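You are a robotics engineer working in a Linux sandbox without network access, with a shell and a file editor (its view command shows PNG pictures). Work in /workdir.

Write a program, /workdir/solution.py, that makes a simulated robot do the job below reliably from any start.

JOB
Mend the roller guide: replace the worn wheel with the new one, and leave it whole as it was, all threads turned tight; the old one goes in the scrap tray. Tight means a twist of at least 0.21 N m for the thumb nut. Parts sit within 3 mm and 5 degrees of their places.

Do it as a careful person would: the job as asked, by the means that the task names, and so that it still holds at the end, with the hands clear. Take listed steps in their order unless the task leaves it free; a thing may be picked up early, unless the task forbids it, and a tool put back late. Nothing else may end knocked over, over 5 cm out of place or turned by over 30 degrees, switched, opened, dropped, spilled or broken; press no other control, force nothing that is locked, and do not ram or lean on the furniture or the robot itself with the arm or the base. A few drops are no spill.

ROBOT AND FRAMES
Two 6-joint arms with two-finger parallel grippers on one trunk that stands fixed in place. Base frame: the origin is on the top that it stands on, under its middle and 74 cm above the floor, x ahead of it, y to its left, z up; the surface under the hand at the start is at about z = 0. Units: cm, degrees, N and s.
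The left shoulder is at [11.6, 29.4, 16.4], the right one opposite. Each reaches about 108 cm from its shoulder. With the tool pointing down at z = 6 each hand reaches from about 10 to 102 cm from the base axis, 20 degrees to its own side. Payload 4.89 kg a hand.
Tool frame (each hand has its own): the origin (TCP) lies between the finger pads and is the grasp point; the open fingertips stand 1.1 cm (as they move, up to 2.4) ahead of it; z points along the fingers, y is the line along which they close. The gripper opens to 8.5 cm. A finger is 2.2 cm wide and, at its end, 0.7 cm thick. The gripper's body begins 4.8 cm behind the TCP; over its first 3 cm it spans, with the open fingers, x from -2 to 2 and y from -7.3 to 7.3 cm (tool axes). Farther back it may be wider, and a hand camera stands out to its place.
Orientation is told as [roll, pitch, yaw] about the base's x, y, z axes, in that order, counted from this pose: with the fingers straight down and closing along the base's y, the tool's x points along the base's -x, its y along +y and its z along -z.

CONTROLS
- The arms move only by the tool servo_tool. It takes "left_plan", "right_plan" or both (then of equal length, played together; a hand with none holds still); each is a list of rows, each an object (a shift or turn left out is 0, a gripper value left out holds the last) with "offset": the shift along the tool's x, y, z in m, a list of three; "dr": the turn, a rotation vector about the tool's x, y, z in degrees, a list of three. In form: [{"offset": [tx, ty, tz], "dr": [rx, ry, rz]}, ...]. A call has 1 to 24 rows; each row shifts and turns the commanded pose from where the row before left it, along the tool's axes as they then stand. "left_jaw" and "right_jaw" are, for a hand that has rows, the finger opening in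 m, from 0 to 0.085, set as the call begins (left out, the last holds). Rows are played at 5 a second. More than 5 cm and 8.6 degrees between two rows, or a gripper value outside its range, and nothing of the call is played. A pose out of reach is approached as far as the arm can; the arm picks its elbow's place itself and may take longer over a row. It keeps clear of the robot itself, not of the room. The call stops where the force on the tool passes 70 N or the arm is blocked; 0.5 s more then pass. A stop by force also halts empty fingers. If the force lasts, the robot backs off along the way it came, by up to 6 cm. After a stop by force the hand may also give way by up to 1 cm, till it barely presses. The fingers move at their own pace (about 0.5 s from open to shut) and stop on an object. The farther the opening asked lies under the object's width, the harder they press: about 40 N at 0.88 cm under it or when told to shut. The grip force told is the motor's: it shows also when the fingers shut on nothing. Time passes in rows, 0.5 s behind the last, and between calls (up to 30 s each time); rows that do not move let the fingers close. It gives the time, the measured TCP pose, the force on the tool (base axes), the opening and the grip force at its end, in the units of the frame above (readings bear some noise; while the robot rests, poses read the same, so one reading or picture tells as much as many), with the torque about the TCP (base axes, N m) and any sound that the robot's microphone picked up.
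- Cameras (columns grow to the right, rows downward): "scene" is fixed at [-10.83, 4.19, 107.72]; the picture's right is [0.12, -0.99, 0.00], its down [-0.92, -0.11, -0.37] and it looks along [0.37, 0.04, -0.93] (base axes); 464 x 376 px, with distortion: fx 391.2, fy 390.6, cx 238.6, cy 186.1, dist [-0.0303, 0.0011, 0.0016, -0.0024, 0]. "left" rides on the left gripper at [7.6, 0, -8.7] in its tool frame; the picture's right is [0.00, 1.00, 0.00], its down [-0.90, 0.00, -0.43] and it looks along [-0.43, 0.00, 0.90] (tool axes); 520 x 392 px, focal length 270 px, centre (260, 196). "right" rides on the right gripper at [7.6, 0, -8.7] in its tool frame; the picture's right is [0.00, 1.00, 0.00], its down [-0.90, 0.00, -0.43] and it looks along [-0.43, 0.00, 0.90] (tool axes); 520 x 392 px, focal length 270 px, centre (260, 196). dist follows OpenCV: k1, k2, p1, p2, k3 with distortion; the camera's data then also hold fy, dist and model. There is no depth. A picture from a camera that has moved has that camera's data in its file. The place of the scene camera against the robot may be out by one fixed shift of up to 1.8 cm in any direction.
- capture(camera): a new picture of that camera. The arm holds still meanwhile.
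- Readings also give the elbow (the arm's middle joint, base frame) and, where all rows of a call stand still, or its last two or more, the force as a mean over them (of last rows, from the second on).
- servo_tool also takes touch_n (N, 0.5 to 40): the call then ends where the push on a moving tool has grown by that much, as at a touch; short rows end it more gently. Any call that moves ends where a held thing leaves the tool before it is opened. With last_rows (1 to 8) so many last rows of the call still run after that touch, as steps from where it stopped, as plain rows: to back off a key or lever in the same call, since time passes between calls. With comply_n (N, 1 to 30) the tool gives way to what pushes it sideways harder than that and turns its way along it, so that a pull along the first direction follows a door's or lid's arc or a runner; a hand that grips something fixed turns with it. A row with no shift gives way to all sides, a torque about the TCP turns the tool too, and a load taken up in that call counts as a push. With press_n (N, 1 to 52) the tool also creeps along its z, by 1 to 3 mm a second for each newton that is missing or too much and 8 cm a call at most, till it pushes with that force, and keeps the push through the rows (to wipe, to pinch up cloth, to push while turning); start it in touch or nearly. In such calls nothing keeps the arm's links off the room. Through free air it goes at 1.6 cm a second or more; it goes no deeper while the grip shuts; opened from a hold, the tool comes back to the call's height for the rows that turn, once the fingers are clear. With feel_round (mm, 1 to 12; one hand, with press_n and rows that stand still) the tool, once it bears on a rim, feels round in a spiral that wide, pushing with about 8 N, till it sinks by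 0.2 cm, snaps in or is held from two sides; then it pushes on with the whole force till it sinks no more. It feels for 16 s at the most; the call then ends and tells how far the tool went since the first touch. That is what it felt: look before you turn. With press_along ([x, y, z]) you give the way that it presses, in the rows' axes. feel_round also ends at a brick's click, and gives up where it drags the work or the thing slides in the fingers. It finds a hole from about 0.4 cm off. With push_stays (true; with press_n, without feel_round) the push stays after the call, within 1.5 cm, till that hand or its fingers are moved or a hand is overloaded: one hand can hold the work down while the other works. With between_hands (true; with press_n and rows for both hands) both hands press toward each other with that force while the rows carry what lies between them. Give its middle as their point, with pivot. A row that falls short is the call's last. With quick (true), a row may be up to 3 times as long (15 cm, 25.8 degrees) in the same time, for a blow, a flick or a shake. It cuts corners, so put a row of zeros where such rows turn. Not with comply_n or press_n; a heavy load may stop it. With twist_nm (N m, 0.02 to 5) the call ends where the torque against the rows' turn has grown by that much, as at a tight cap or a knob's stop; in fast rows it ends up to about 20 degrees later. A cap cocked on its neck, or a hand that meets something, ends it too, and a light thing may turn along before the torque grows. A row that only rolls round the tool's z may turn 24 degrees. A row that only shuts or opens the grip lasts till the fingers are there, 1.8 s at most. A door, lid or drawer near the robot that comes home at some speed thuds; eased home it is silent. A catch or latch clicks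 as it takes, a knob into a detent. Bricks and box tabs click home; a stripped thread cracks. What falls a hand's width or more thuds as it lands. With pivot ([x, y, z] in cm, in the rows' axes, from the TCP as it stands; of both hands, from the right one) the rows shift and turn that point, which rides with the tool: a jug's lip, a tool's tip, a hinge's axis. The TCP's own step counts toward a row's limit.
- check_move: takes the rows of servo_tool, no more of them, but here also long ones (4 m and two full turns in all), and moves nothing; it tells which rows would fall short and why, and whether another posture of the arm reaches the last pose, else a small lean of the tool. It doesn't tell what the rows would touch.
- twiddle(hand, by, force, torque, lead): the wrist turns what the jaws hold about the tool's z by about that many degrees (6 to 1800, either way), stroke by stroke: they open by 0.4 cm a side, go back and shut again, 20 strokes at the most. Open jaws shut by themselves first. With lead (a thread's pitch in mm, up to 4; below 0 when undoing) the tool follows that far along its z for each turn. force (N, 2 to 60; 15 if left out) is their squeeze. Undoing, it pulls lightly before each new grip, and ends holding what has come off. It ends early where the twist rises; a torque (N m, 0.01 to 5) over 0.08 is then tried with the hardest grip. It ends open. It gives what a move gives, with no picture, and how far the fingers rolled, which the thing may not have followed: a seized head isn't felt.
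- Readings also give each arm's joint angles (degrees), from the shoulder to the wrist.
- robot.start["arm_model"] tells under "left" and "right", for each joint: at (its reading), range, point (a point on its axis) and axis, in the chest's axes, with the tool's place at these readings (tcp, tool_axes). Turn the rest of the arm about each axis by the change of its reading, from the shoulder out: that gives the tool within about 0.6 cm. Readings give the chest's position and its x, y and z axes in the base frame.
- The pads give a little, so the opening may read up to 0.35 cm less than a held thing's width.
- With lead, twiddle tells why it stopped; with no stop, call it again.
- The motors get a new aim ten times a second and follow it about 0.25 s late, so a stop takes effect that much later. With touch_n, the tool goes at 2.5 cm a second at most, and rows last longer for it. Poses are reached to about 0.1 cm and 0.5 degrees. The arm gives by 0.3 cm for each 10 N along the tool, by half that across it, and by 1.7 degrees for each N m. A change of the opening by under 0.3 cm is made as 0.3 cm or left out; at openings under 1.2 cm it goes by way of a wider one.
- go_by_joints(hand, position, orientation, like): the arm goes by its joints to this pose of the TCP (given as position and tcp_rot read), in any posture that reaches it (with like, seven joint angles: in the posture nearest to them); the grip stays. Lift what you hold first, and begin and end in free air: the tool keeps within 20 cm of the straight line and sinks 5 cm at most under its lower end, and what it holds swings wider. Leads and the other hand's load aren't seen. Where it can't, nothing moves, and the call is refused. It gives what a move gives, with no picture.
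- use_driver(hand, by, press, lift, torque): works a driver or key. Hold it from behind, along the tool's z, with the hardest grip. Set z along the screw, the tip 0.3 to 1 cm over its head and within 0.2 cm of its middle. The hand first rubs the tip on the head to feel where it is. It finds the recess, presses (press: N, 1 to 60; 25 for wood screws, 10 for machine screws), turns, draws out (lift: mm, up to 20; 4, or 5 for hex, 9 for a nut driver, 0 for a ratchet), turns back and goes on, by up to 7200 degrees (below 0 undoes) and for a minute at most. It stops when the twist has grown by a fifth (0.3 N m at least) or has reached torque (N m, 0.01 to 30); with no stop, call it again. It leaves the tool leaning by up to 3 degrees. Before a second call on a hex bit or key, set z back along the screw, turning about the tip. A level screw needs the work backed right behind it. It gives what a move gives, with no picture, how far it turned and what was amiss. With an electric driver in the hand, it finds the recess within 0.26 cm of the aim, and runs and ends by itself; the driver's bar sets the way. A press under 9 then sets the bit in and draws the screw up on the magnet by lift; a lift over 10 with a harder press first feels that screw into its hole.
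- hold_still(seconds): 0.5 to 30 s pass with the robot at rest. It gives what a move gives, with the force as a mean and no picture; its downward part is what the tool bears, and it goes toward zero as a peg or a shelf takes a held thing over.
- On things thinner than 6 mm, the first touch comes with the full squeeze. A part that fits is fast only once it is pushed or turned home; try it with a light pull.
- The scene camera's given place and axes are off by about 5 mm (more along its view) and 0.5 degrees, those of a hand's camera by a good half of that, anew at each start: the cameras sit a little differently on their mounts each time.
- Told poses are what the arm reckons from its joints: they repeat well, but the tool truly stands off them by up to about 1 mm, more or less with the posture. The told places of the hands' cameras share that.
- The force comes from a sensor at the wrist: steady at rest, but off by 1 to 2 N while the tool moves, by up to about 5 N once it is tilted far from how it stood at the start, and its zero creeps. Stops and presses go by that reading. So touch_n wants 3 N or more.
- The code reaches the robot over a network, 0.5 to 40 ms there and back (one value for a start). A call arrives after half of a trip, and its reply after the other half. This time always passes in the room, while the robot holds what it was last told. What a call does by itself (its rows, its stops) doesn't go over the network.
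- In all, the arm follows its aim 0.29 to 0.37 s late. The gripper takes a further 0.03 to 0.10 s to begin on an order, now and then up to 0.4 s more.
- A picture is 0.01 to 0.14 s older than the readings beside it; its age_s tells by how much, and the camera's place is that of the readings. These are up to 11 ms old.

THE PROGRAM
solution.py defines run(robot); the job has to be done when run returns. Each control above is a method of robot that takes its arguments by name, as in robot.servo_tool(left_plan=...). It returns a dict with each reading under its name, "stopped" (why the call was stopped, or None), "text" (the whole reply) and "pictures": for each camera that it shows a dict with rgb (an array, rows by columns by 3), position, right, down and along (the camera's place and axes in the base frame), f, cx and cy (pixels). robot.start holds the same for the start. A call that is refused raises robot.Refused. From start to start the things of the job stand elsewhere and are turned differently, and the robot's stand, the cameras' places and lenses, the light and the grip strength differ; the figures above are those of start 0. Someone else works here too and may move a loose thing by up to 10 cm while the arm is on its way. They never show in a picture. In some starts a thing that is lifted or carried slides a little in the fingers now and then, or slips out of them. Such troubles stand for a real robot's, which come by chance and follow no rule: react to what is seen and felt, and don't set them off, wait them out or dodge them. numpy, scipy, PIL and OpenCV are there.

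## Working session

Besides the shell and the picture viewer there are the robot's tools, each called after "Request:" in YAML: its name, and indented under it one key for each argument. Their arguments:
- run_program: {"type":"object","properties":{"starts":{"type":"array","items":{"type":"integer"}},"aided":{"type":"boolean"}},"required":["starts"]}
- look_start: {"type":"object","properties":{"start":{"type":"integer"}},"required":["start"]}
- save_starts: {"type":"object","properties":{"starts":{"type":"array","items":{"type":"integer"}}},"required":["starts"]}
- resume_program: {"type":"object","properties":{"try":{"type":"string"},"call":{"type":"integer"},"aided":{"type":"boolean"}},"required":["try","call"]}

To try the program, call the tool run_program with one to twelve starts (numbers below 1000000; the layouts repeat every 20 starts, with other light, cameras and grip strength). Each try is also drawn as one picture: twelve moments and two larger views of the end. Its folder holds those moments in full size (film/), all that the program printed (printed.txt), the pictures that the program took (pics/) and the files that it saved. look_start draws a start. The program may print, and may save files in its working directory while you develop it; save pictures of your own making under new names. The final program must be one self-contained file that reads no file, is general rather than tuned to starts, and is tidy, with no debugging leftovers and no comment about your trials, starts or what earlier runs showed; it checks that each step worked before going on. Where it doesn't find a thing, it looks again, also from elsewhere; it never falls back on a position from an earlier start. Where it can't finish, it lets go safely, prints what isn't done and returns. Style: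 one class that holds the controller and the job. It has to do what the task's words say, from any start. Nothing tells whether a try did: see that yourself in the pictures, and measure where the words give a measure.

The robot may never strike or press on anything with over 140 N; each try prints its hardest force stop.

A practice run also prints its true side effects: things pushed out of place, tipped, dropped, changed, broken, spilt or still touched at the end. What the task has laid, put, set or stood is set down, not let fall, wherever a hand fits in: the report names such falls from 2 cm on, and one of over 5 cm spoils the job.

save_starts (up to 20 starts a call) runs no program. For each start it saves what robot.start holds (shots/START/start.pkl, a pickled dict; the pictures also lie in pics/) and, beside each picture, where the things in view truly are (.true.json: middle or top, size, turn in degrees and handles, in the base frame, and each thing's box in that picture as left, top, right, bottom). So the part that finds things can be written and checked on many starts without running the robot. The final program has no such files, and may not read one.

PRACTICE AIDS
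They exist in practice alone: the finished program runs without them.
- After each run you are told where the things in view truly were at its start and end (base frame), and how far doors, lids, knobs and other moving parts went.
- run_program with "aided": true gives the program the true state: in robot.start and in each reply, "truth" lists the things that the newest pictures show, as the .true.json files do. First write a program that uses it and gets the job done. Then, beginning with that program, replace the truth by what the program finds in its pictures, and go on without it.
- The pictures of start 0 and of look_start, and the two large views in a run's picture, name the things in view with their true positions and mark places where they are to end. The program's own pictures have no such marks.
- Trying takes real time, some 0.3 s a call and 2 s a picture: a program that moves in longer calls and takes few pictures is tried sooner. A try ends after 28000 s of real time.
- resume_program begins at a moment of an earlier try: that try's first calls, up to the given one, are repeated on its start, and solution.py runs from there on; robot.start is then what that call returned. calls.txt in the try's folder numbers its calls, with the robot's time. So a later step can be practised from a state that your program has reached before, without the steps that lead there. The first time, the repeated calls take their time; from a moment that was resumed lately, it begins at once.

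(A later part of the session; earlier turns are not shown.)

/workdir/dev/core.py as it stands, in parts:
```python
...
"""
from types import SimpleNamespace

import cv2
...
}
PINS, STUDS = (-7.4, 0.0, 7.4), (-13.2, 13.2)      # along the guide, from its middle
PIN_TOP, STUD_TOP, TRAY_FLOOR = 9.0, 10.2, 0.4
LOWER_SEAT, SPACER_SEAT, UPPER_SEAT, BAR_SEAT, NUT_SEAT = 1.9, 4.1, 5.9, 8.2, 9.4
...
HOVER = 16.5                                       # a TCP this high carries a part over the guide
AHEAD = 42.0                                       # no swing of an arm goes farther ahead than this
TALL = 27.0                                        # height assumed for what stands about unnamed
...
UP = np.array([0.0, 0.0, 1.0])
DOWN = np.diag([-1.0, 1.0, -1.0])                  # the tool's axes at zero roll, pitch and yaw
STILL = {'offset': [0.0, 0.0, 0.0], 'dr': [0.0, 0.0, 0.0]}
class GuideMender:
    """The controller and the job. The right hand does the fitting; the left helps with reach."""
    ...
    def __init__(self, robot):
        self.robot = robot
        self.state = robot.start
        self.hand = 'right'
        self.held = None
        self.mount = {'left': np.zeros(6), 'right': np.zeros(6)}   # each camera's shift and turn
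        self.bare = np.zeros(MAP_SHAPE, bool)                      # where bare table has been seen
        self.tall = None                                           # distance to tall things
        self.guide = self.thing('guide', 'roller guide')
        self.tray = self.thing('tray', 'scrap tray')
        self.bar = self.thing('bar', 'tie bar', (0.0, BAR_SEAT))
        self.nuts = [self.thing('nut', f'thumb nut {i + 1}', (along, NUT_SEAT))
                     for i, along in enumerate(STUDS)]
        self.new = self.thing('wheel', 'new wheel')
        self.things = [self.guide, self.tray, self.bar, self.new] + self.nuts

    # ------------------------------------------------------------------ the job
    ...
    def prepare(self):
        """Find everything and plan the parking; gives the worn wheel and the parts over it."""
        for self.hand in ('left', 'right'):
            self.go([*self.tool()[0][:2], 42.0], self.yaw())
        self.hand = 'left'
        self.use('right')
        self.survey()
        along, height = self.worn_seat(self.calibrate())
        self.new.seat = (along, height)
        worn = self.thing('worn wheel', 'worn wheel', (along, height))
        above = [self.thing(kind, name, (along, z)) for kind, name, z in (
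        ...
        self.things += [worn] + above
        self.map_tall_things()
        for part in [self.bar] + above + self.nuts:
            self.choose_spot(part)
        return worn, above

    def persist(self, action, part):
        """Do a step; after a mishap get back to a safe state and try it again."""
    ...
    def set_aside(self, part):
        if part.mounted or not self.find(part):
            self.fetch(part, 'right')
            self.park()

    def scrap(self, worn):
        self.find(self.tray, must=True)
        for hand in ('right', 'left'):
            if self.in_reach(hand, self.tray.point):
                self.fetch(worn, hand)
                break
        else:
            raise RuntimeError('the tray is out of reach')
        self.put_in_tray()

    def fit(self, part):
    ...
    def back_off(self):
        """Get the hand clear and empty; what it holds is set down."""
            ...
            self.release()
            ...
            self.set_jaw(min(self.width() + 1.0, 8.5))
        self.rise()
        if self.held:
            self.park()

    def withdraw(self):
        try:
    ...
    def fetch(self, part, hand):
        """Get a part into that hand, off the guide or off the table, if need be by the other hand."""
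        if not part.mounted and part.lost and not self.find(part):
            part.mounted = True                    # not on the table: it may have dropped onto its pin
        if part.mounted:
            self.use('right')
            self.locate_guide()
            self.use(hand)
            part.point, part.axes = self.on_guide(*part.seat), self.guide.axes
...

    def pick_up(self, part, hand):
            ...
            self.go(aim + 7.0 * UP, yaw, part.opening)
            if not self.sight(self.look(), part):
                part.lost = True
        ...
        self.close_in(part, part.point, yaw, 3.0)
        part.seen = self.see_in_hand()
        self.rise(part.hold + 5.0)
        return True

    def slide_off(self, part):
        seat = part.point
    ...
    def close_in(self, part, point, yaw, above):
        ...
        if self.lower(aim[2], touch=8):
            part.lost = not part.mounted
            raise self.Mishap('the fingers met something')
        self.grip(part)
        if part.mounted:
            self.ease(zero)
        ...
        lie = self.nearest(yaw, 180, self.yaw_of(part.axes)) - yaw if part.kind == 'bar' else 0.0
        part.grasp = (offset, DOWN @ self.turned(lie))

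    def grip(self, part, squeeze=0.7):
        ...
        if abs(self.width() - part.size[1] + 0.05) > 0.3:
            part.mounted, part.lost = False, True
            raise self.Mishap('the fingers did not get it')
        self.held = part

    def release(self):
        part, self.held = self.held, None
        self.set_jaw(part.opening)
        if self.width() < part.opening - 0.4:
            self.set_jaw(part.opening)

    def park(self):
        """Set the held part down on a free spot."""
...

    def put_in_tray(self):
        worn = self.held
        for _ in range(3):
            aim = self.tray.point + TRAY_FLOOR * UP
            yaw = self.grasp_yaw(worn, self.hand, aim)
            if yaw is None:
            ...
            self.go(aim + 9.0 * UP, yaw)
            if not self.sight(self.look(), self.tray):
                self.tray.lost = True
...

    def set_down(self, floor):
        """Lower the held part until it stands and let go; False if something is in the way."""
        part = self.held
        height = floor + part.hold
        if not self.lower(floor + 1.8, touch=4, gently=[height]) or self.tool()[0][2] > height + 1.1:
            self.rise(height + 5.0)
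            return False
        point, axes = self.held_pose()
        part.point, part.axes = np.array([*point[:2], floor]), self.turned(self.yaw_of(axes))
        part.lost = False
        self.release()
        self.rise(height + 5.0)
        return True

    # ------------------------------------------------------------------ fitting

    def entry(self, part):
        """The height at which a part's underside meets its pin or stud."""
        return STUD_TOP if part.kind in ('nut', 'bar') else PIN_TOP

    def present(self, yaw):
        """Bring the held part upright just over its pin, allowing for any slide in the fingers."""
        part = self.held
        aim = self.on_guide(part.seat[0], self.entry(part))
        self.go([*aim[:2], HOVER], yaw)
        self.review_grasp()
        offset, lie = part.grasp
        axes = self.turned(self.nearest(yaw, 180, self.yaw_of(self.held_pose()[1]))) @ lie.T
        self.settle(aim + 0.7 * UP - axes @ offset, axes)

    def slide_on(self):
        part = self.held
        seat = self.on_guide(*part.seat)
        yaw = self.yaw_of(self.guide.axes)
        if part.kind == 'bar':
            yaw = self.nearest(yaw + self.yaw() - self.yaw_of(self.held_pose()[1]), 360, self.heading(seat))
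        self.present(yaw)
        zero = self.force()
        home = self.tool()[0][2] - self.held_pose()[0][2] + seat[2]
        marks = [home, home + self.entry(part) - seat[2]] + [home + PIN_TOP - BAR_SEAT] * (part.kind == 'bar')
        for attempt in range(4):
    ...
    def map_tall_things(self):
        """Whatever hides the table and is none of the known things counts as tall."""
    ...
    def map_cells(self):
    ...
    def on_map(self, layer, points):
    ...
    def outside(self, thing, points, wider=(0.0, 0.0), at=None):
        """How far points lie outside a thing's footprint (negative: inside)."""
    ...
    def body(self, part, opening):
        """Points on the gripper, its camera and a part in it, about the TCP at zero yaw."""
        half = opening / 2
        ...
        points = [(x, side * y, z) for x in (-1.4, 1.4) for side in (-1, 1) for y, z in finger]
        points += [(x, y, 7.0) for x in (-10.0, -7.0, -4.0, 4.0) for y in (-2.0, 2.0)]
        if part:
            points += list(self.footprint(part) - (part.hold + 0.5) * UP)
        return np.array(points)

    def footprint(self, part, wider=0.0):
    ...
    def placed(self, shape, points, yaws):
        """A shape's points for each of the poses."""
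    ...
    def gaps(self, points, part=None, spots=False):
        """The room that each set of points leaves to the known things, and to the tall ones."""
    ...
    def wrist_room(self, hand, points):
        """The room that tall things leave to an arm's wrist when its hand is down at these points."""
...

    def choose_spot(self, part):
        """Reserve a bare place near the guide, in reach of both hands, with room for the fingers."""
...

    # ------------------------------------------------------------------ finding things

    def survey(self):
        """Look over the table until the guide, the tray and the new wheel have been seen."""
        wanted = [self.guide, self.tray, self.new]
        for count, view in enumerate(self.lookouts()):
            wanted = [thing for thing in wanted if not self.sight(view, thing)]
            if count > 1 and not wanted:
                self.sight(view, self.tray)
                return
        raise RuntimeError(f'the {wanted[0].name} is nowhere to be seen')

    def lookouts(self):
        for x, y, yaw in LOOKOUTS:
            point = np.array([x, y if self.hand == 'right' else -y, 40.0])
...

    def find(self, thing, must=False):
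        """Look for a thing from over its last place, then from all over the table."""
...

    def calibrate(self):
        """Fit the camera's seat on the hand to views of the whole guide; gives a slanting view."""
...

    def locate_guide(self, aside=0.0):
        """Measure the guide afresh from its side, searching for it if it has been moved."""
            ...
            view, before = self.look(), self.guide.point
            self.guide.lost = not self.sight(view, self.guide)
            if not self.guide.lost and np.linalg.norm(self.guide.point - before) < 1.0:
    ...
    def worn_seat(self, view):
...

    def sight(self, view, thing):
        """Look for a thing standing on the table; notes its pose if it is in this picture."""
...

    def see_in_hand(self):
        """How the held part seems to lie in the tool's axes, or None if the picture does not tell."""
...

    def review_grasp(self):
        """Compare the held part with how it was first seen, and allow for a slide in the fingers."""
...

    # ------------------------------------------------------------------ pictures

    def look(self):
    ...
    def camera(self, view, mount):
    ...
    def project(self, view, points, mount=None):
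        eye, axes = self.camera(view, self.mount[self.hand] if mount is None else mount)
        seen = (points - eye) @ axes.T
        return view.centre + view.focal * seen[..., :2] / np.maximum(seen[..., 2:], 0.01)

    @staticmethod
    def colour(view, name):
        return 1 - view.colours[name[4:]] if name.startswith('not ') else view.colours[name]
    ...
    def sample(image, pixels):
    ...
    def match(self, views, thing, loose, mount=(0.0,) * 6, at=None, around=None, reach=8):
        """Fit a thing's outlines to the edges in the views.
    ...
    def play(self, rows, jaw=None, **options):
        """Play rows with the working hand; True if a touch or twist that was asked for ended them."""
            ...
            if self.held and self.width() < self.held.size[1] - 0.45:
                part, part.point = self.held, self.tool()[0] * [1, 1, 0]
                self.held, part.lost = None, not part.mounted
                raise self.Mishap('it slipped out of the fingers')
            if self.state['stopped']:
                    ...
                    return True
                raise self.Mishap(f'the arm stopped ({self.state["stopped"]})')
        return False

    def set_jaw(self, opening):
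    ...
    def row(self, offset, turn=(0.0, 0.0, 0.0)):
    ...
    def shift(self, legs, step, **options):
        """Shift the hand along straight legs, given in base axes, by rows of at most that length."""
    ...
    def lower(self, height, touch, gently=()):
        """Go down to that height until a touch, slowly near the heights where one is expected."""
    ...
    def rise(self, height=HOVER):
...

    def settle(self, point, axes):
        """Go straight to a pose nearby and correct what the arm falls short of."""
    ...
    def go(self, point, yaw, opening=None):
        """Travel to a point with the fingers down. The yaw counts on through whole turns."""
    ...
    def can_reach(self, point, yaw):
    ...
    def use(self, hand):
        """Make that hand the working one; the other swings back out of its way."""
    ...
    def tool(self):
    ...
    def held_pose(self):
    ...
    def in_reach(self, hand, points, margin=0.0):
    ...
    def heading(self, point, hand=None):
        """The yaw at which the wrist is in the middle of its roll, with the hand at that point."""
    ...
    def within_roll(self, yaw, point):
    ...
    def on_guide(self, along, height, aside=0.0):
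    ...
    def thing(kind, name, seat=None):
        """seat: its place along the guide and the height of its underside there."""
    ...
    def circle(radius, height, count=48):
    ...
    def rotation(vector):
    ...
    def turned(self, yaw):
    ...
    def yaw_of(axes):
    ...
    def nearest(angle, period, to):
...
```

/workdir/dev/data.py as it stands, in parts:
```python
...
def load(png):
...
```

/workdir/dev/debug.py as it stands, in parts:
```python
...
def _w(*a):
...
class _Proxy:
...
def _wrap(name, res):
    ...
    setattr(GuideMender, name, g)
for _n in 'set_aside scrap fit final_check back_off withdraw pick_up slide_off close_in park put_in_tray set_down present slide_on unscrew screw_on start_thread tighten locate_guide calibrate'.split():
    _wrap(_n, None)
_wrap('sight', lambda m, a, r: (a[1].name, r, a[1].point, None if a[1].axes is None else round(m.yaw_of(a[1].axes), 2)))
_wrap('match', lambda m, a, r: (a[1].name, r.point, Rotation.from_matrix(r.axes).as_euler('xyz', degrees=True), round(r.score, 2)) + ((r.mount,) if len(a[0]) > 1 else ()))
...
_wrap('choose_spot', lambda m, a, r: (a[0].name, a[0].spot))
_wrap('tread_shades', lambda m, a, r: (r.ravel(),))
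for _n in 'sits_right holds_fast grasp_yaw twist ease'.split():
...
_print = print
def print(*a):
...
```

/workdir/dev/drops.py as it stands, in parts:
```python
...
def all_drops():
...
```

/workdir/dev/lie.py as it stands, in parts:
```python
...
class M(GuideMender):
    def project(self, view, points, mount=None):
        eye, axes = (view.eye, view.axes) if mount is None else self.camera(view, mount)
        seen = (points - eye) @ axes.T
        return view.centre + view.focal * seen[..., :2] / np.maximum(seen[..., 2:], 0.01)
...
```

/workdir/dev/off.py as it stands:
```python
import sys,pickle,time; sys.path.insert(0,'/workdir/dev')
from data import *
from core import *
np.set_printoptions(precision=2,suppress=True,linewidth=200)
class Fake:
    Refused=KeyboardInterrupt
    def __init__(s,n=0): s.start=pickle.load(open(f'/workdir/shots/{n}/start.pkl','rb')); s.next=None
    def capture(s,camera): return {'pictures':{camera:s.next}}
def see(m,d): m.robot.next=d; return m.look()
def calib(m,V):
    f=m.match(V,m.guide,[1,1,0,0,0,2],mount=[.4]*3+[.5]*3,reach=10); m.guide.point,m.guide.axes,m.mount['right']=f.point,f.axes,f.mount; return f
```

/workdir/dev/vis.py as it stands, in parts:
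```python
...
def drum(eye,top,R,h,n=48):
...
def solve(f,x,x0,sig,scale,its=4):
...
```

```bash
cd /workdir/dev && python - <<'EOF'
s=open('core.py').read()
def rep(a,b,n=1):
    global s
    assert s.count(a)==n,(s.count(a),a)
    s=s.replace(a,b)
def between(start,end,new):
    global s
    i=s.index(start); j=s.index(end,i)
    s=s[:i]+new+s[j:]

rep("from types import SimpleNamespace\n","from itertools import chain\nfrom types import SimpleNamespace\n")
rep("PINS, STUDS = ","LOOK_ALIKES = {'nut': ('nut',), 'bar': ('guide',), 'wheel': ('wheel',), 'worn wheel': ('wheel',),\n               'spacer': ('wheel', 'spacer')}\nPINS, STUDS = ")
rep("AHEAD = 42.0 ","LEAN_BACK, LEAN_ON = -22.0, 55.0                   # how far a hand at the table may pitch\nAHEAD = 42.0 ")
rep("        self.held = None\n        self.mount =","        self.held = None\n        self.knocks = 0\n        self.mount =")
rep("""        self.things = [self.guide, self.tray, self.bar, self.new] + self.nuts
""","""        self.rollers = [self.thing(kind, name, (along, height)) for along in PINS for kind, name, height in (
            ('wheel', 'upper wheel', UPPER_SEAT), ('spacer', 'spacer', SPACER_SEAT),
            ('wheel', 'lower wheel', LOWER_SEAT))]
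        self.things = [self.guide, self.tray, self.bar, self.new] + self.nuts + self.rollers
""")
between("        along, height = self.worn_seat(self.calibrate())","        self.map_tall_things()","""        along, height = self.new.seat = self.worn_seat(self.calibrate())
        worn = self.thing('worn wheel', 'worn wheel', self.new.seat)
        above = [part for part in self.rollers if part.seat[0] == along and part.seat[1] > height]
        self.things = [thing for thing in self.things if thing is self.new or thing.seat != worn.seat] + [worn]
""")
rep("""        if part.mounted or not self.find(part):
            self.fetch""","""        self.recover(part)
        if part.mounted:
            self.fetch""")
rep("""        self.find(self.tray, must=True)
        for hand in ('right', 'left'):
            if self.in_reach(hand, self.tray.point):
                self.fetch(worn, hand)
                break
        else:
            raise RuntimeError('the tray is out of reach')
        self.put_in_tray()
""","""        self.find(self.tray)
        self.fetch(worn, self.hand_for(self.tray.point, 'tray'))
        self.put_in_tray()
        self.rise(9.5)
        self.tray.lost = not self.sight([self.look()], self.tray)
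        self.find(self.tray)
        if self.outside(self.tray, worn.point) > -2.0:
            worn.lost = True
            raise self.Mishap('it does not lie in the tray')
""")
rep("""        self.use('right')
        self.locate_guide()
        self.fetch(part, 'right')
""","""        self.recover(part)
        self.locate_guide()
        self.fetch(part, 'right')
""")
rep("""        self.rise()
        if self.held:
            self.park()
""","""        self.rise()
        self.lean(0.0)
        if self.held:
            self.park()
""")
rep("""        if not part.mounted and part.lost and not self.find(part):
            part.mounted = True                    # not on the table: it may have dropped onto its pin
        if part.mounted:
            self.use('right')
            self.locate_guide()
""","""        self.recover(part)
        if part.mounted:
            self.locate_guide()
""")
rep("if not self.sight(self.look(), part):","if not self.sight([self.look()], part):")
rep("if not self.sight(self.look(), self.tray):","if not self.sight([self.look()], self.tray):")
rep("""            part.lost = not part.mounted
            raise self.Mishap('the fingers met something')
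        self.grip(part)
""","""            part.mounted, part.lost = False, True
            raise self.Mishap('the fingers met something')
        self.grip(part)
""")
rep("        part.grasp = (offset, DOWN @ self.turned(lie))\n","        part.grasp, part.seen = (offset, DOWN @ self.turned(lie)), None\n")
between("    def park(self):","    def put_in_tray",'''    def park(self, lean=0.0):
        """Set the held part down on a free spot, with the hand pitched by that much."""
        part = self.held
        for _ in range(4):
            self.choose_spot(part, lean)
            point, yaw = part.spot
            yaw = self.nearest(yaw, 360, self.heading(point))
            if self.can_reach(point + part.hold * UP, yaw):
                self.go(point + (part.hold + 4.0) * UP, yaw)
                self.lean(lean)
                standing = self.set_down(0.0)
                self.lean(0.0)
                if standing:
                    return
            self.bare &= self.outside(part, self.map_cells(), at=(point, self.turned(yaw))) > 1.0
        raise RuntimeError(f'there is no free place for the {part.name}')

''')
between("    def set_down(self, floor):","    # ------------------------------------------------------------------ fitting",'''    def set_down(self, floor):
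        """Lower the held part until it stands and let go; False if something is in the way."""
        part = self.held
        height = floor + part.hold
        if (not self.lower(floor + 1.2, touch=4, gently=[height])
                or self.tool()[0][2] > height + (1.6 if part.lost else 1.0)):
            self.rise(height + 5.0)
            return False
        point, axes = self.held_pose()
        part.point, part.axes = np.array([*point[:2], floor]), self.turned(self.yaw_of(axes))
        self.release()
        self.rise(height + 5.0)
        return True

    # ------------------------------------------------------------------ lost parts

    def recover(self, part):
        """Find a part that has fallen or been moved, and get it to stand free on the table."""
        if part.lost:
            self.locate_guide()
        for _ in range(8):
            if not part.lost:
                return
            lie = self.search(part)
            if lie is None or self.over_pin(part, lie.middle, 0.8):
                part.mounted, part.lost = True, False          # it has to be felt for on its pin
            elif not (lie.tilt == 0 and self.sight(lie.views, part) and self.has_room(part)):
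                part.point, part.lost = lie.middle * [1, 1, 0], True
                (self.drag_clear if part.kind == 'bar' else self.set_upright)(part, lie)
        raise RuntimeError(f'the {part.name} cannot be stood upright')

    def over_pin(self, part, point, within):
        return part.seat is not None and np.linalg.norm((point - self.on_guide(*part.seat))[:2]) < within

    def search(self, part):
        """Examine whatever might be the part, nearest to its last place first."""
        tried = []
        for view in chain(self.views_of(part.point, TALL + 2.5), self.lookouts()):
            for blob in sorted(self.blobs(view, part), key=lambda blob: np.linalg.norm(blob.point - part.point)):
                if (self.on_map(self.tall, blob.point) > -2.0
                        and all(np.linalg.norm(blob.point - other) > 2.0 for other in tried)):
                    tried.append(blob.point)
                    lie = self.examine(part, blob.point)
                    if lie:
                        return lie
        return None

    def examine(self, part, point):
        """Look from all sides: the middle of a part there, its tilt and the way that its top points."""
        self.use(self.hand_for(point, part.name))
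        shots = []
        for view in self.views_of(point, HOVER + 1.0):
            blobs = [blob for blob in self.blobs(view, part) if np.linalg.norm(blob.point - point) < 4.5]
            if blobs:
                shots.append((view, min(blobs, key=lambda blob: np.linalg.norm(blob.point - point))))
        if len(shots) < 2:
            return None
        views = [view for view, _ in shots]
        across = np.array([np.eye(3) - np.outer(blob.ray, blob.ray) for _, blob in shots])
        middle = np.linalg.solve(across.sum(axis=0), sum(a @ view.eye for a, view in zip(across, views)))
        if part.kind == 'bar':
            return SimpleNamespace(views=views, middle=middle, tilt=0, way=shots[0][1].yaw + 90)
        poses = [(0, 0)] + [(tilt, way) for tilt in (53, 90)[part.kind == 'spacer':] for way in range(0, 360, 10)]
        frames = Rotation.from_euler('yz', poses, degrees=True).as_matrix()
        thickness = part.size[2] / (2 if part.kind == 'nut' else 1)
        drums = middle + self.drum(part.size[0] / 2, -thickness / 2, thickness / 2) @ frames.transpose(0, 2, 1)
        gauges = self.circle(1.0, 0.0, 24)[0][:12, :2].T
        excess = np.hstack([np.ptp(blob.outline @ gauges, axis=0) / np.ptp(self.project(view, drums) @ gauges, axis=1)
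                            for view, blob in shots]) - 1
        misfit = np.abs(excess - np.clip(np.median(excess, axis=1, keepdims=True), -0.1, 0.1)).mean(axis=1)
        if misfit.min() > 0.15 or not -0.5 < middle[2] < 13.0:
            return None
        (tilt, way), top = poses[misfit.argmin()], middle + 1.3 * frames[misfit.argmin()][:, 2]
        metal = [self.sample(1 - view.colours['table'] - view.colours['blue'], self.project(view, top[None, None]))
                 for view in views]
        if part.kind == 'nut' and tilt != 53 and np.mean(metal) > 0.5:
            tilt, way = 180 - tilt, way + 180
        return SimpleNamespace(views=views, middle=middle, tilt=tilt, way=way)

    def has_room(self, part):
        """Can the fingers get at a part where it stands?"""
        yaws = self.yaw_of(part.axes) + np.arange(0, 360, 180 if part.kind == 'bar' else 15)
        hands = self.placed(self.body(None, part.opening), [part.point + part.hold * UP] * len(yaws), yaws)
        return self.gaps(hands, part)[0].max() > 0.2 and self.gaps(part.point[None], part)[0] > part.size[1] / 2

    def set_upright(self, part, lie):
        """Take a part across its rim, turn it toward upright as far as the hand may, and park it."""
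        middle = self.heading(lie.middle)
        ways = lie.way + np.arange(0, 360, 15 if lie.tilt in (0, 180) else 180)
        options = []
        for way in ways:
            righting = lie.tilt if lie.tilt == 180 or way == lie.way else 0.0
            for back in {0.0, float(np.clip(LEAN_ON - righting, LEAN_BACK, 0.0))}:
                yaw = self.within_roll(way + 180, lie.middle)
                axes = self.turned(yaw) @ self.rotation([0.0, back, 0.0])
                aim = lie.middle + axes[:, 2] * max(1.5, (2.55 - back / 100 - lie.middle[2]) / axes[2, 2])
                near, tall = self.gaps(aim + self.body(None, part.opening) @ axes.T, part)
                merit = min(near, tall + 1.0, 1.0) + (min(righting, LEAN_ON) - back) / 200 - abs(yaw - middle) / 2000
                options.append((merit, yaw, back, min(righting, LEAN_ON), aim))
        _, yaw, back, lean, aim = max(options, key=lambda option: option[0])
        self.go([*aim[:2], max(aim[2] + 7.0, 13.0)], yaw, part.opening)
        self.settle(aim + 3.0 * UP if back == 0 else self.tool()[0], self.turned(yaw) @ DOWN)
        self.lean(back)
        if self.lower(aim[2], touch=6):
            self.shift([0.2 * UP], 0.2)
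        self.grip(part)
        part.grasp = (self.tool()[1].T @ (lie.middle - self.tool()[0]), DOWN)
        if self.shift([max(5.0, 14.0 * (self.outside(self.guide, aim) < 1.0) - aim[2]) * UP], 0.5, touch_n=18):
            self.release()
            raise self.Mishap('it is caught on something')
        self.lean(0.0)
        self.park(lean)

    def drag_clear(self, bar, lie):
        """Press on the bar with the shut fingers and draw it sideways, flat and into the open."""
        ways = np.array([lie.way, lie.way + 180])
        goals = bar.point + 5.0 * self.turned(ways)[:, :, 0]
        best = np.minimum(*self.gaps(self.placed(self.footprint(bar), goals, ways + 90), bar)).argmax()
        self.go(lie.middle + 6.0 * UP, self.within_roll(ways[best] + 180, bar.point), 1.5)
        if not self.lower(2.9, touch=5):
            raise self.Mishap('the fingers did not get it')
        self.play([STILL] * 3, press_n=10)
        self.shift([goals[best] - bar.point], 0.3, press_n=10)
        bar.point = goals[best]
        self.rise()

''')
rep("        self.review_grasp()\n        offset, lie = part.grasp\n","""        seen = self.see_in_hand()
        if seen and part.seen and abs((seen[0] - part.seen[0]) @ [0.82, 0.0, 0.57]) > 0.15:
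            raise self.Mishap('it has slid in the fingers')
        offset, lie = part.grasp
""")
rep('"""Bring the held part upright just over its pin, allowing for any slide in the fingers."""','"""Bring the held part upright just over its pin, provided that it still lies as it was gripped."""')
between("    def review_grasp(self):","    # ------------------------------------------------------------------ pictures","")
rep("""        points += [(x, y, 7.0) for x in (-10.0, -7.0, -4.0, 4.0) for y in (-2.0, 2.0)]
""","""        points += [(x, y, 7.0) for x in (-10.0, -7.0, -4.0, 4.0) for y in (-2.0, 2.0)]
        points += [(4.5, y, z) for y in (-4.5, 4.5) for z in (13.0, 18.0, 24.0, 30.0)]
""")
rep('"""Points on the gripper, its camera and a part in it,','"""Points on the gripper, its camera, the wrist and a part in it,')
between("    def choose_spot(self, part):","    # ------------------------------------------------------------------ finding things",'''    def choose_spot(self, part, lean=0.0):
        """Reserve a bare place near the guide, in reach of both hands, with room for the hand."""
        cells = self.map_cells()[::3, ::3].reshape(-1, 3)
        cells = cells[self.on_map(self.bare, cells) & (cells[:, 0] > 11.0) & (cells[:, 0] < AHEAD + 5.0)
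                      & self.in_reach('left', cells, 2.0) & self.in_reach('right', cells, 2.0)]
        across = self.yaw_of(self.guide.axes)
        cost = np.abs((cells - self.on_guide(*part.seat)) @ self.guide.axes) @ [0.08, 0.05, 0.0]
        cost += 0.25 * np.maximum(-self.wrist_room('right', cells), 0.0)
        body = self.body(None, part.opening) @ self.rotation([0.0, lean, 0.0]).T
        turns = across + np.arange(-90, 91, 15 if part.kind == 'bar' else 45)
        best = (-np.inf, None)
        for yaws in [self.heading(cells)] if lean else np.outer(turns, np.ones(len(cells))):
            foot = self.placed(self.footprint(part, 0.8 + 2.0 * part.lost), cells, yaws)
            near, tall = self.gaps(foot, part, True)
            room = np.minimum.reduce([near - 1.2, tall,
                                      *self.gaps(self.placed(body, cells + part.hold * UP, yaws), part, not lean)])
            merit = np.minimum(room, 2.5) - cost - np.abs(yaws - across) / 300
            merit[~self.on_map(self.bare, foot).all(axis=1) | (room < 0.3)] = -np.inf
            if merit.max() > best[0]:
                best = (merit.max(), (cells[merit.argmax()], yaws[merit.argmax()]))
        if best[1] is None:
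            raise RuntimeError(f'there is no free place for the {part.name}')
        part.spot = best[1]

    def hand_for(self, point, name):
        for hand in ('right', 'left'):
            if self.in_reach(hand, point):
                return hand
        raise RuntimeError(f'the {name} is out of reach')

''')
between("    def survey(self):","    def lookouts(self):",'''    def survey(self):
        """Look over the table until the guide, the tray and the new wheel have been seen."""
        wanted, views = [self.guide, self.tray, self.new], []
        for view in self.lookouts():
            views.append(view)
            if len(views) > 2:
                wanted = [thing for thing in wanted if not self.sight(views, thing)]
            if not wanted:
                return
        raise RuntimeError(f'the {wanted[0].name} is nowhere to be seen')

''')
between("    def find(self, thing, must=False):","    def calibrate(self):",'''    def views_of(self, point, height):
        """Slanting views of a point from four sides, from higher up where something tall is near."""
        for turn in (45, 135, -45, -135):
            yaw = self.heading(point) + turn
            at = point * [1, 1, 0] + self.turned(yaw) @ [-6.0, 0.0, height]
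            if self.gaps(self.placed(self.body(None, 8.5), [at], [yaw]))[1][0] < 1.0:
                at[2] = TALL + 3.5
            if self.in_reach(self.hand, at):
                self.go(at, self.within_roll(yaw, at), 8.5)
                yield self.look()

    def find(self, thing):
        """Look for the guide or the tray, if lost, from over its last place and then all over the table."""
        views = chain(self.views_of(thing.point, TALL + 2.5), self.lookouts())
        if thing.lost and not any(self.sight([view], thing) for view in views):
            raise RuntimeError(f'the {thing.name} is nowhere to be seen')

''')
rep("""        for _ in range(3):
            self.find(self.guide, must=True)
""","""        self.use('right')
        for _ in range(3):
            self.find(self.guide)
""")
rep("self.sight(view, self.guide)","self.sight([view], self.guide)")
between("    def sight(self, view, thing):","    def see_in_hand(self):",'''    def sight(self, views, thing):
        """Look for a thing standing on the table; notes its pose if it is in one of the pictures."""
        long = thing.size[0] > thing.size[1]
        known = 90.0 if thing.axes is None else self.yaw_of(thing.axes)
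        seeds = [(view, blob.point, blob.yaw) for view in views for blob in self.blobs(view, thing)]
        if thing.point is not None:
            seeds += [(view, thing.point * [1, 1, 0], known) for view in views]
        if thing is self.tray:
            seeds += [(view, point, yaw + 90) for view, point, yaw in seeds]
        best, best_merit = None, -np.inf
        for view, point, yaw in seeds:
            axes = self.turned(self.nearest(yaw, 180, known) if long else known)
            found = self.match([view], thing, [2, 2, 0, 0, 0, 5 * long], at=(point, axes), around='table', reach=12)
            if thing is self.guide:
                rims = np.vstack([self.circle(2.2, UPPER_SEAT + 2.2)[0] + [along, 0, 0] for along in PINS])
                pixels = self.project(view, found.point + rims @ found.axes.T)[None]
                found.score *= self.sample(view.colours['orange'], pixels).mean() > 0.1
            merit = found.score - (0 if long or thing.point is None else np.linalg.norm(found.point - thing.point) / 20)
            if found.score > thing.enough and merit > best_merit:
                best, best_merit = found, merit
        if best:
            thing.point, thing.axes, thing.lost = best.point, best.axes, False
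        return best is not None

    def blobs(self, view, thing):
        """The patches that have a thing's colour and about its size, and belong to nothing else known."""
        mask = (view.colours[thing.colour] > 0.5).astype(np.uint8)
        mask = cv2.morphologyEx(mask, cv2.MORPH_CLOSE, np.ones((5, 5), np.uint8))
        for other in self.things:
            if other.kind in LOOK_ALIKES.get(thing.kind, ()) and not (other is thing or other.lost or self.guide.lost):
                cv2.fillConvexPoly(mask, self.silhouette(view, other), 0)
        mask = cv2.morphologyEx(mask, cv2.MORPH_OPEN, np.ones((3, 3), np.uint8))
        least = 0.7 * thing.size[:2] * [1.0, 0.45 if thing.hold else 1.0]
        blobs = []
        for contour in cv2.findContours(mask, cv2.RETR_LIST, cv2.CHAIN_APPROX_NONE)[0]:
            rays = np.c_[(contour[:, 0] - view.centre) / view.focal, np.ones(len(contour))] @ view.axes
            if len(contour) < 16 or rays[:, 2].max() > -0.2 or cv2.contourArea(contour, True) > 0 < (thing.hold or 0):
                continue
            height = 0.6 * thing.size[2]
            points = view.eye + rays * ((height - view.eye[2]) / rays[:, 2:])
            middle, sides, yaw = cv2.minAreaRect(points[:, :2].astype(np.float32))
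            size, ray = np.sort(sides)[::-1], np.array([*middle, height]) - view.eye
            if np.all(size > least) and np.all(size < thing.size[:2] + 1.0 + thing.size[2]):
                blobs.append(SimpleNamespace(point=np.array([*middle, 0.0]), yaw=yaw + 90 * (sides[1] > sides[0]),
                                             ray=ray / np.linalg.norm(ray), outline=contour[:, 0]))
        return blobs

    def silhouette(self, view, thing):
        """The part of a picture that a known thing may cover."""
        point, axes = (self.on_guide(*thing.seat), self.guide.axes) if thing.mounted else (thing.point, thing.axes)
        if thing is self.guide:
            shape = np.vstack([self.rectangle(31.6, 7.0, z)[0] for z in (0.0, 1.6)]
                              + [self.rectangle(30.6, 3.4, NUT_SEAT + 1.0)[0]])
        else:
            shape = self.drum(thing.size[0] / 2 + 0.3, 0.0, thing.size[2] + 0.2)
        return cv2.convexHull(np.int32(np.clip(self.project(view, point + shape @ axes.T), -3000, 3000)))

''')
rep("""        eye, axes = self.camera(view, self.mount[self.hand] if mount is None else mount)
""","""        eye, axes = (view.eye, view.axes) if mount is None else self.camera(view, mount)
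""")
rep("""                part, part.point = self.held, self.tool()[0] * [1, 1, 0]
                self.held, part.lost = None, not part.mounted
""","""                part, self.held = self.held, None
                part.point = self.tool()[0] * [1, 1, 0]
                part.mounted = self.over_pin(part, part.point, 2.0)
                part.lost = not part.mounted
""")
rep("""                raise self.Mishap(f'the arm stopped ({self.state["stopped"]})')
""","""                self.knocks += 1
                raise (self.Mishap if self.knocks < 3 else RuntimeError)(f'the arm stopped ({self.state["stopped"]})')
""")
rep("    def settle(self, point, axes):",'''    def lean(self, pitch):
        """Pitch the hand about the line along which it closes; the camera's side goes up."""
        axes = self.turned(self.yaw()) @ self.rotation([0.0, pitch, 0.0]) @ DOWN
        if axes[:, 2] @ self.tool()[1][:, 2] < np.cos(np.radians(3.0)):
            self.settle(self.tool()[0], axes)

    def settle(self, point, axes):''')
rep("""    @staticmethod
    def rectangle(""","""    def drum(self, radius, bottom, top):
        return np.vstack([self.circle(radius, height, 24)[0] for height in (bottom, top)])

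    @staticmethod
    def rectangle(""")
open('core.py','w').write(s)
EOF
python - <<'EOF'
import cv2,numpy as np
m=np.zeros((20,20),np.uint8); m[3:17,3:17]=1; m[8:12,8:12]=0
for c in cv2.findContours(m,cv2.RETR_LIST,cv2.CHAIN_APPROX_NONE)[0]: print(len(c),cv2.contourArea(c,True))
EOF
grep -h see_in_hand /workdir/runs/011_start{2,3}/log.txt | head -8 | cut -c1-160
```

```text
16 23.0
52 -169.0
   > see_in_hand (array([0.  , 0.06, 2.84]), array([ 0.  ,  0.46, -0.  ])) grasp [-0.   -0.    2.88]
   > see_in_hand (array([0.  , 0.05, 2.87]), array([ 0.  ,  0.35, -0.  ])) grasp [-0.   -0.    2.88]
   > see_in_hand (array([-0.17,  0.05,  3.1 ]), array([ 0.  , -0.35,  0.  ])) grasp [-0.    0.    2.94]
   > see_in_hand (array([-0.21,  0.05,  3.13]), array([-0. , -0.6,  0. ])) grasp [-0.    0.    2.94]
   > see_in_hand (array([0.07, 0.08, 2.95]), array([-0.  , -0.08, -0.  ])) grasp [0.04 0.   2.97]
   > see_in_hand (array([0.12, 0.05, 2.93]), array([-0.  ,  0.01, -0.  ])) grasp [0.04 0.   2.97]
   > see_in_hand (array([-0.01,  0.03,  2.58]), array([-0.  , -0.52,  0.  ])) grasp [0.01 0.   2.59]
   > see_in_hand (array([-0.09,  0.08,  2.61]), array([ 0.  , -0.47,  0.  ])) grasp [0.01 0.   2.59]
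```

```bash
cd /workdir/dev && cat > ed.py <<'EOF'
class Ed:
    def __init__(s,p='/workdir/dev/core.py'): s.p=p; s.s=open(p).read()
    def rep(s,a,b,n=1):
        assert s.s.count(a)==n,(s.s.count(a),a)
        s.s=s.s.replace(a,b)
    def between(s,start,end,new):
        i=s.s.index(start); j=s.s.index(end,i); s.s=s.s[:i]+new+s.s[j:]
    def save(s): open(s.p,'w').write(s.s); compile(s.s,s.p,'exec')
EOF
python - <<'EOF'
from ed import Ed
e=Ed()
e.rep(" or cv2.contourArea(contour, True) > 0 < (thing.hold or 0):"," or cv2.contourArea(contour, True) > 0:")
e.rep("""        self.fetch(worn, self.hand_for(self.tray.point, 'tray'))
""","""        self.fetch(worn, self.hand_for(self.tray.point))
""")
e.between("    def hand_for(self, point, name):","    # ------------------------------------------------------------------ finding things","""    def hand_for(self, point):
        return 'right' if self.in_reach('right', point) else 'left'

""")
e.rep("self.use(self.hand_for(point, part.name))","self.use(self.hand_for(point))")
e.rep("""                if (self.on_map(self.tall, blob.point) > -2.0
""","""                if (self.on_map(self.tall, blob.point) > -1.0 and blob.point[0] < AHEAD + 15.0
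""")
e.rep("""            elif not (lie.tilt == 0 and self.sight(lie.views, part) and self.has_room(part)):
                part.point, part.lost = lie.middle * [1, 1, 0], True
                (self.drag_clear if part.kind == 'bar' else self.set_upright)(part, lie)
""","""                return
            part.point = lie.middle * [1, 1, 0]
            if lie.tilt == 0 and self.sight(lie.views, part) and self.has_room(part):
                return
            part.lost = True
            (self.drag_clear if part.kind == 'bar' else self.set_upright)(part, lie)
""")
e.rep("""        if part.lost:
            self.locate_guide()
        for _ in range(8):
            if not part.lost:
                return
""","""        if not part.lost:
            return
        self.locate_guide()
        for _ in range(8):
""")
e.between("        middle = self.heading(lie.middle)\n","    def drag_clear",'''        options = []
        for turn in range(0, 360, 15 if lie.tilt in (0, 180) else 180):
            yaw = self.within_roll(lie.way + 180 + turn, lie.middle)
            rights = turn == 0 or lie.tilt == 180 or (lie.tilt == 90 and part.kind != 'nut')
            lean = min(lie.tilt, LEAN_ON) * rights
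            for back in (0.0, LEAN_BACK) if rights and lie.tilt > LEAN_ON else (0.0,):
                axes = self.turned(yaw) @ self.rotation([0.0, back, 0.0])
                aim = lie.middle + axes[:, 2] * max(1.5, (2.55 - back / 100 - lie.middle[2]) / axes[2, 2])
                near, tall = self.gaps(aim + self.body(None, part.opening) @ axes.T, part)
                merit = min(near, tall + 1.0, 1.0) + (lean - back) / 150 - abs(yaw - self.heading(aim)) / 2000
                options.append((merit, yaw, lean, aim, axes))
        _, yaw, lean, aim, axes = max(options, key=lambda option: option[0])
        over = np.array([*aim[:2], max(aim[2] + 5.0, 13.0)])
        self.go(over, yaw, part.opening)
        self.settle(over, axes @ DOWN)
        if self.lower(aim[2], touch=6):
            self.shift([0.2 * UP], 0.2)
        self.grip(part)
        part.grasp = (self.tool()[1].T @ (lie.middle - self.tool()[0]), DOWN)
        if self.shift([5.0 * UP], 0.5, touch_n=18):
            self.release()
            raise self.Mishap('it is caught on something')
        self.lean(0.0)
        self.park(lean)

''')
e.rep("touch=4, gently=[height])\n                or","touch=4, gently=[height, height - 1.2])\n                or")
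e.save()
d=Ed('/workdir/dev/debug.py')
d.rep("locate_guide calibrate'","locate_guide calibrate set_upright drag_clear'")
d.rep("_wrap('tread_shades'","""_NAMES = {'nut': 'thumb nut', 'bar': 'tie bar', 'wheel': 'wheel', 'worn wheel': 'worn wheel', 'spacer': 'black spacer'}
def _near(m, part, p):
    T = [t for t in getattr(m.robot, 'truth', []) if t['name'] == _NAMES[part.kind] and np.linalg.norm((np.array(t['centre']) - p)[:2]) < 4]
    return [(t['centre'], t['tilt'], t['yaw']) for t in T]
_wrap('examine', lambda m, a, r: (a[0].name, a[1], r and (r.middle, r.tilt, r.way, len(r.views)), 'TRUE', _near(m, a[0], a[1])))
_wrap('has_room', lambda m, a, r: (r,))
_wrap('tread_shades'""")
d.rep("a[1].point, None if a[1].axes is None","a[1].point, None if a[1].axes is None")
d.save()
EOF
cat > exp_rec.py <<'EOF'

def run(robot):
    import zlib
    rng = np.random.default_rng(zlib.crc32(robot.start['text'].encode()))
    p = _Proxy(robot); p.m = m = GuideMender(p)
    def drop(part):
        side = rng.choice([-1, 1]) if m.tall is None else -1
        side = 1 if m.guide.axes[0, 1] < 0 else -1
        if rng.random() < 0.35 and m.on_map(m.tall, m.on_guide(part.seat[0], 0, -10 * side)) > 5: side = -side
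        aside = side * (rng.uniform(2.0, 4.5) if part.kind in ('bar', 'wheel', 'worn wheel') else rng.uniform(1.2, 3.5))
        q = m.on_guide(part.seat[0] + rng.uniform(-1, 1), m.entry(part) + part.hold + 1.0 + (part.kind != 'nut') * 1.5, aside)
        yaw = m.nearest(m.yaw_of(m.guide.axes) + (0 if part.kind == 'bar' else rng.uniform(-80, 80)), 180, m.heading(q))
        m.go([*q[:2], HOVER + 1], yaw); m.settle(q, m.turned(yaw) @ DOWN)
        m.held = None; m.set_jaw(part.opening); m.rise()
        part.point, part.lost, part.mounted = m.tool()[0] * [1, 1, 0], True, False
        _w('DROP', part.name, round(aside, 1))
    def once(part):
        m.fetch(part, 'right'); drop(part)
    try:
        worn, above = m.prepare()
        for part in m.nuts + [m.bar] + above + [worn]:
            try:
                for i in range(2):
                    m.persist(once, part)
                    m.persist(m.recover, part)
                    _w('RECOVERED', part.name, 'mounted' if part.mounted else (part.point, _near(m, part, part.point)), m.state['time_s'])
                    if part.mounted: break
                m.persist(m.set_aside, part)
            except RuntimeError as e:
                _w('FAILED', part.name, e); m.back_off()
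                if part.mounted: m.things.remove(part)
    except Exception:
        _w(_tb.format_exc()); _print(_tb.format_exc()[-400:])
EOF
cat > t8.py <<'EOF'
from drops import *
D=all_drops(); err={}
for i,d in enumerate(D):
    m=GuideMender(Fake(d.s)); m.mount['right']=d.mount; m.guide.point,m.guide.axes,m.guide.lost=d.gp,d.ga,False
    m.things=[m.guide]+[t for t in m.rollers if t.seat[0]!=0]
    part=m.thing(d.kind,d.kind); V=[see(m,load(f)) for f in d.files[:2]]
    c=np.array(d.t['centre'])
    if not all(np.all(np.abs(m.project(v,c)-[260,196])<[245,180]) for v in V): continue
    m.views_of=lambda *a: V
    m.use=lambda h: None
    r=m.examine(part,c*[1,1,0])
    tt=d.t['tilt'] if d.kind=='nut' else min(d.t['tilt'],180-d.t['tilt'])
    if r is None: print(i,d.kind,'none',c,tt); continue
    e=r.middle-c
    if abs(r.tilt-tt)>26 or np.linalg.norm(e[:2])>0.6: print(i,d.kind,r.tilt,tt,e,c[2])
    err.setdefault(d.kind,[]).append(e)
for k,v in err.items(): print(k,len(v),np.mean(v,0),np.std(v,0))
EOF
time python t8.py; python t7.py 2>&1 | tail -3
```

```text
2 bar 0 0 [-0.84 -0.78  4.31] 0.6
4 spacer none [26.5 10.1  5. ] 0
7 wheel 53 5 [-0.08  0.06  0.64] 2.5
8 spacer none [28.8 -1.3  2.4] 0
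9 wheel 53 0 [0.   0.06 0.79] 1.1
14 bar 0 0 [-0.56  1.08  3.89] 0.6
22 nut 53 180 [-0.1  -0.03 -0.09] 1.2
24 nut 53 180 [-0.01  0.06 -0.78] 1.2
33 wheel 53 0 [-0.08  0.08  0.43] 1.1
35 wheel 53 0 [0.02 0.02 0.55] 1.1
39 wheel 53 0 [0.06 0.1  0.48] 1.1
43 spacer 90 0 [ 0.13 -0.1   0.71] 5.0
44 spacer 90 0 [ 0.16  0.08 -0.13] 5.0
45 spacer 90 0 [ 0.14  0.03 -0.03] 5.0
48 bar none [ 34.  -17.7   0.6] 0
50 nut 53 180 [ 0.    0.05 -0.98] 1.2
52 bar none [ 33.7 -13.6   0.6] 0
62 wheel none [37.5  8.   1.1] 0
66 bar none [31.4 10.   8.8] 0
68 spacer none [31.4 10.   5. ] 0
73 bar 0 0 [0.7  0.57 2.15] 0.6
80 bar none [22.  -7.1  1.8] 5
85 wheel 53 0 [0.07 0.14 0.89] 1.1
86 spacer none [15.1 13.9  1.1] 90
88 nut 53 180 [ 0.07 -0.   -0.68] 1.2
89 nut 90 90 [-0.58  0.17  0.52] 1.5
90 wheel 53 0 [0.01 0.13 0.59] 1.1
95 spacer none [31.4  5.   5. ] 0
96 spacer none [31.4  5.   5. ] 0
97 spacer none [29.2  1.5  2.4] 0
98 worn wheel none [31.4  5.   3. ] 0
99 worn wheel none [36.2  7.5  2. ] 24
106 worn wheel none [35.5 -7.   1.1] 0
107 bar 0 0 [ 1.04 -1.37  4.56] 0.6
109 bar 0 0 [ 1.16 -1.16  4.59] 0.6
112 bar none [31.4  5.   8.8] 0
115 spacer none [31.5  5.   5. ] 0
116 spacer 0 90 [-0.07  0.08  0.25] 1.1
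118 wheel 53 20 [-0.02  0.11  0.55] 1.9
119 wheel 53 0 [-0.09  0.02  0.52] 1.1
122 wheel 53 0 [0.05 0.09 0.92] 1.1
128 spacer none [31.4 -5.1  5. ] 0
131 wheel 90 90 [ 0.6  -0.13  1.18] 2.6
135 spacer 0 90 [-0.14 -0.04 -0.28] 1.1
138 nut 90 90 [0.22 0.56 0.3 ] 1.5
143 spacer none [26.4  0.   5. ] 0
144 spacer 90 0 [0.13 0.04 0.84] 0.9
147 wheel 53 0 [-0.01 -0.    0.68] 1.1
149 bar none [36.   1.2  2.6] 8
150 nut none [ 28.4 -27.1   1.2] 180
nut 40 [-0.01  0.05  0.31] [0.18 0.16 0.63]
bar 13 [ 0.09 -0.16  2.59] [0.56 0.63 1.29]
wheel 39 [0.03 0.04 0.52] [0.12 0.07 0.31]
spacer 19 [0.03 0.05 0.47] [0.15 0.09 0.39]
worn wheel 9 [-0.03  0.04  0.1 ] [0.1  0.05 0.34]
    seeds = [(view, blob.point, blob.yaw) for view in views for blob in self.blobs(view, thing)]
                                                      ^^^^^
TypeError: 'types.SimpleNamespace' object is not iterable
real	0m13.628s
user	0m12.099s
sys	0m0.830s
```

```bash
cd /workdir/dev && cat > t9.py <<'EOF'
from drops import *
D=all_drops(); tiles=[]
for i in (9,33,85,122,147,131,22,88,150,89,138,86,116,135,144,21,99,106,19,130,46,12,55,64):
    d=D[i]; m=GuideMender(Fake(d.s)); m.mount['right']=d.mount; m.guide.point,m.guide.axes,m.guide.lost=d.gp,d.ga,False
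    m.things=[m.guide]+[t for t in m.rollers if t.seat[0]!=0]
    part=m.thing(d.kind,d.kind); row=[]
    for f in d.files[:2]:
        p=load(f); v=see(m,p); u=m.project(v,np.array(d.t['centre']))
        im=cv2.resize(p['rgb'],None,fx=3,fy=3,interpolation=cv2.INTER_CUBIC)
        for b in m.blobs(v,part): cv2.polylines(im,[np.int32(b.outline*3+1)],True,(255,255,0),1)
        row.append(cv2.getRectSubPix(im,(200,200),(float(u[0]*3),float(u[1]*3))))
    im=np.hstack(row); cv2.putText(im,f'{i} {d.kind} {d.t["tilt"]}',(2,12),0,0.45,(255,255,0),1); tiles.append(im)
Image.fromarray(np.vstack([np.hstack(tiles[i:i+4]) for i in range(0,len(tiles),4)])).save('m.png')
EOF
python t9.py
```

```text
(no output)
```

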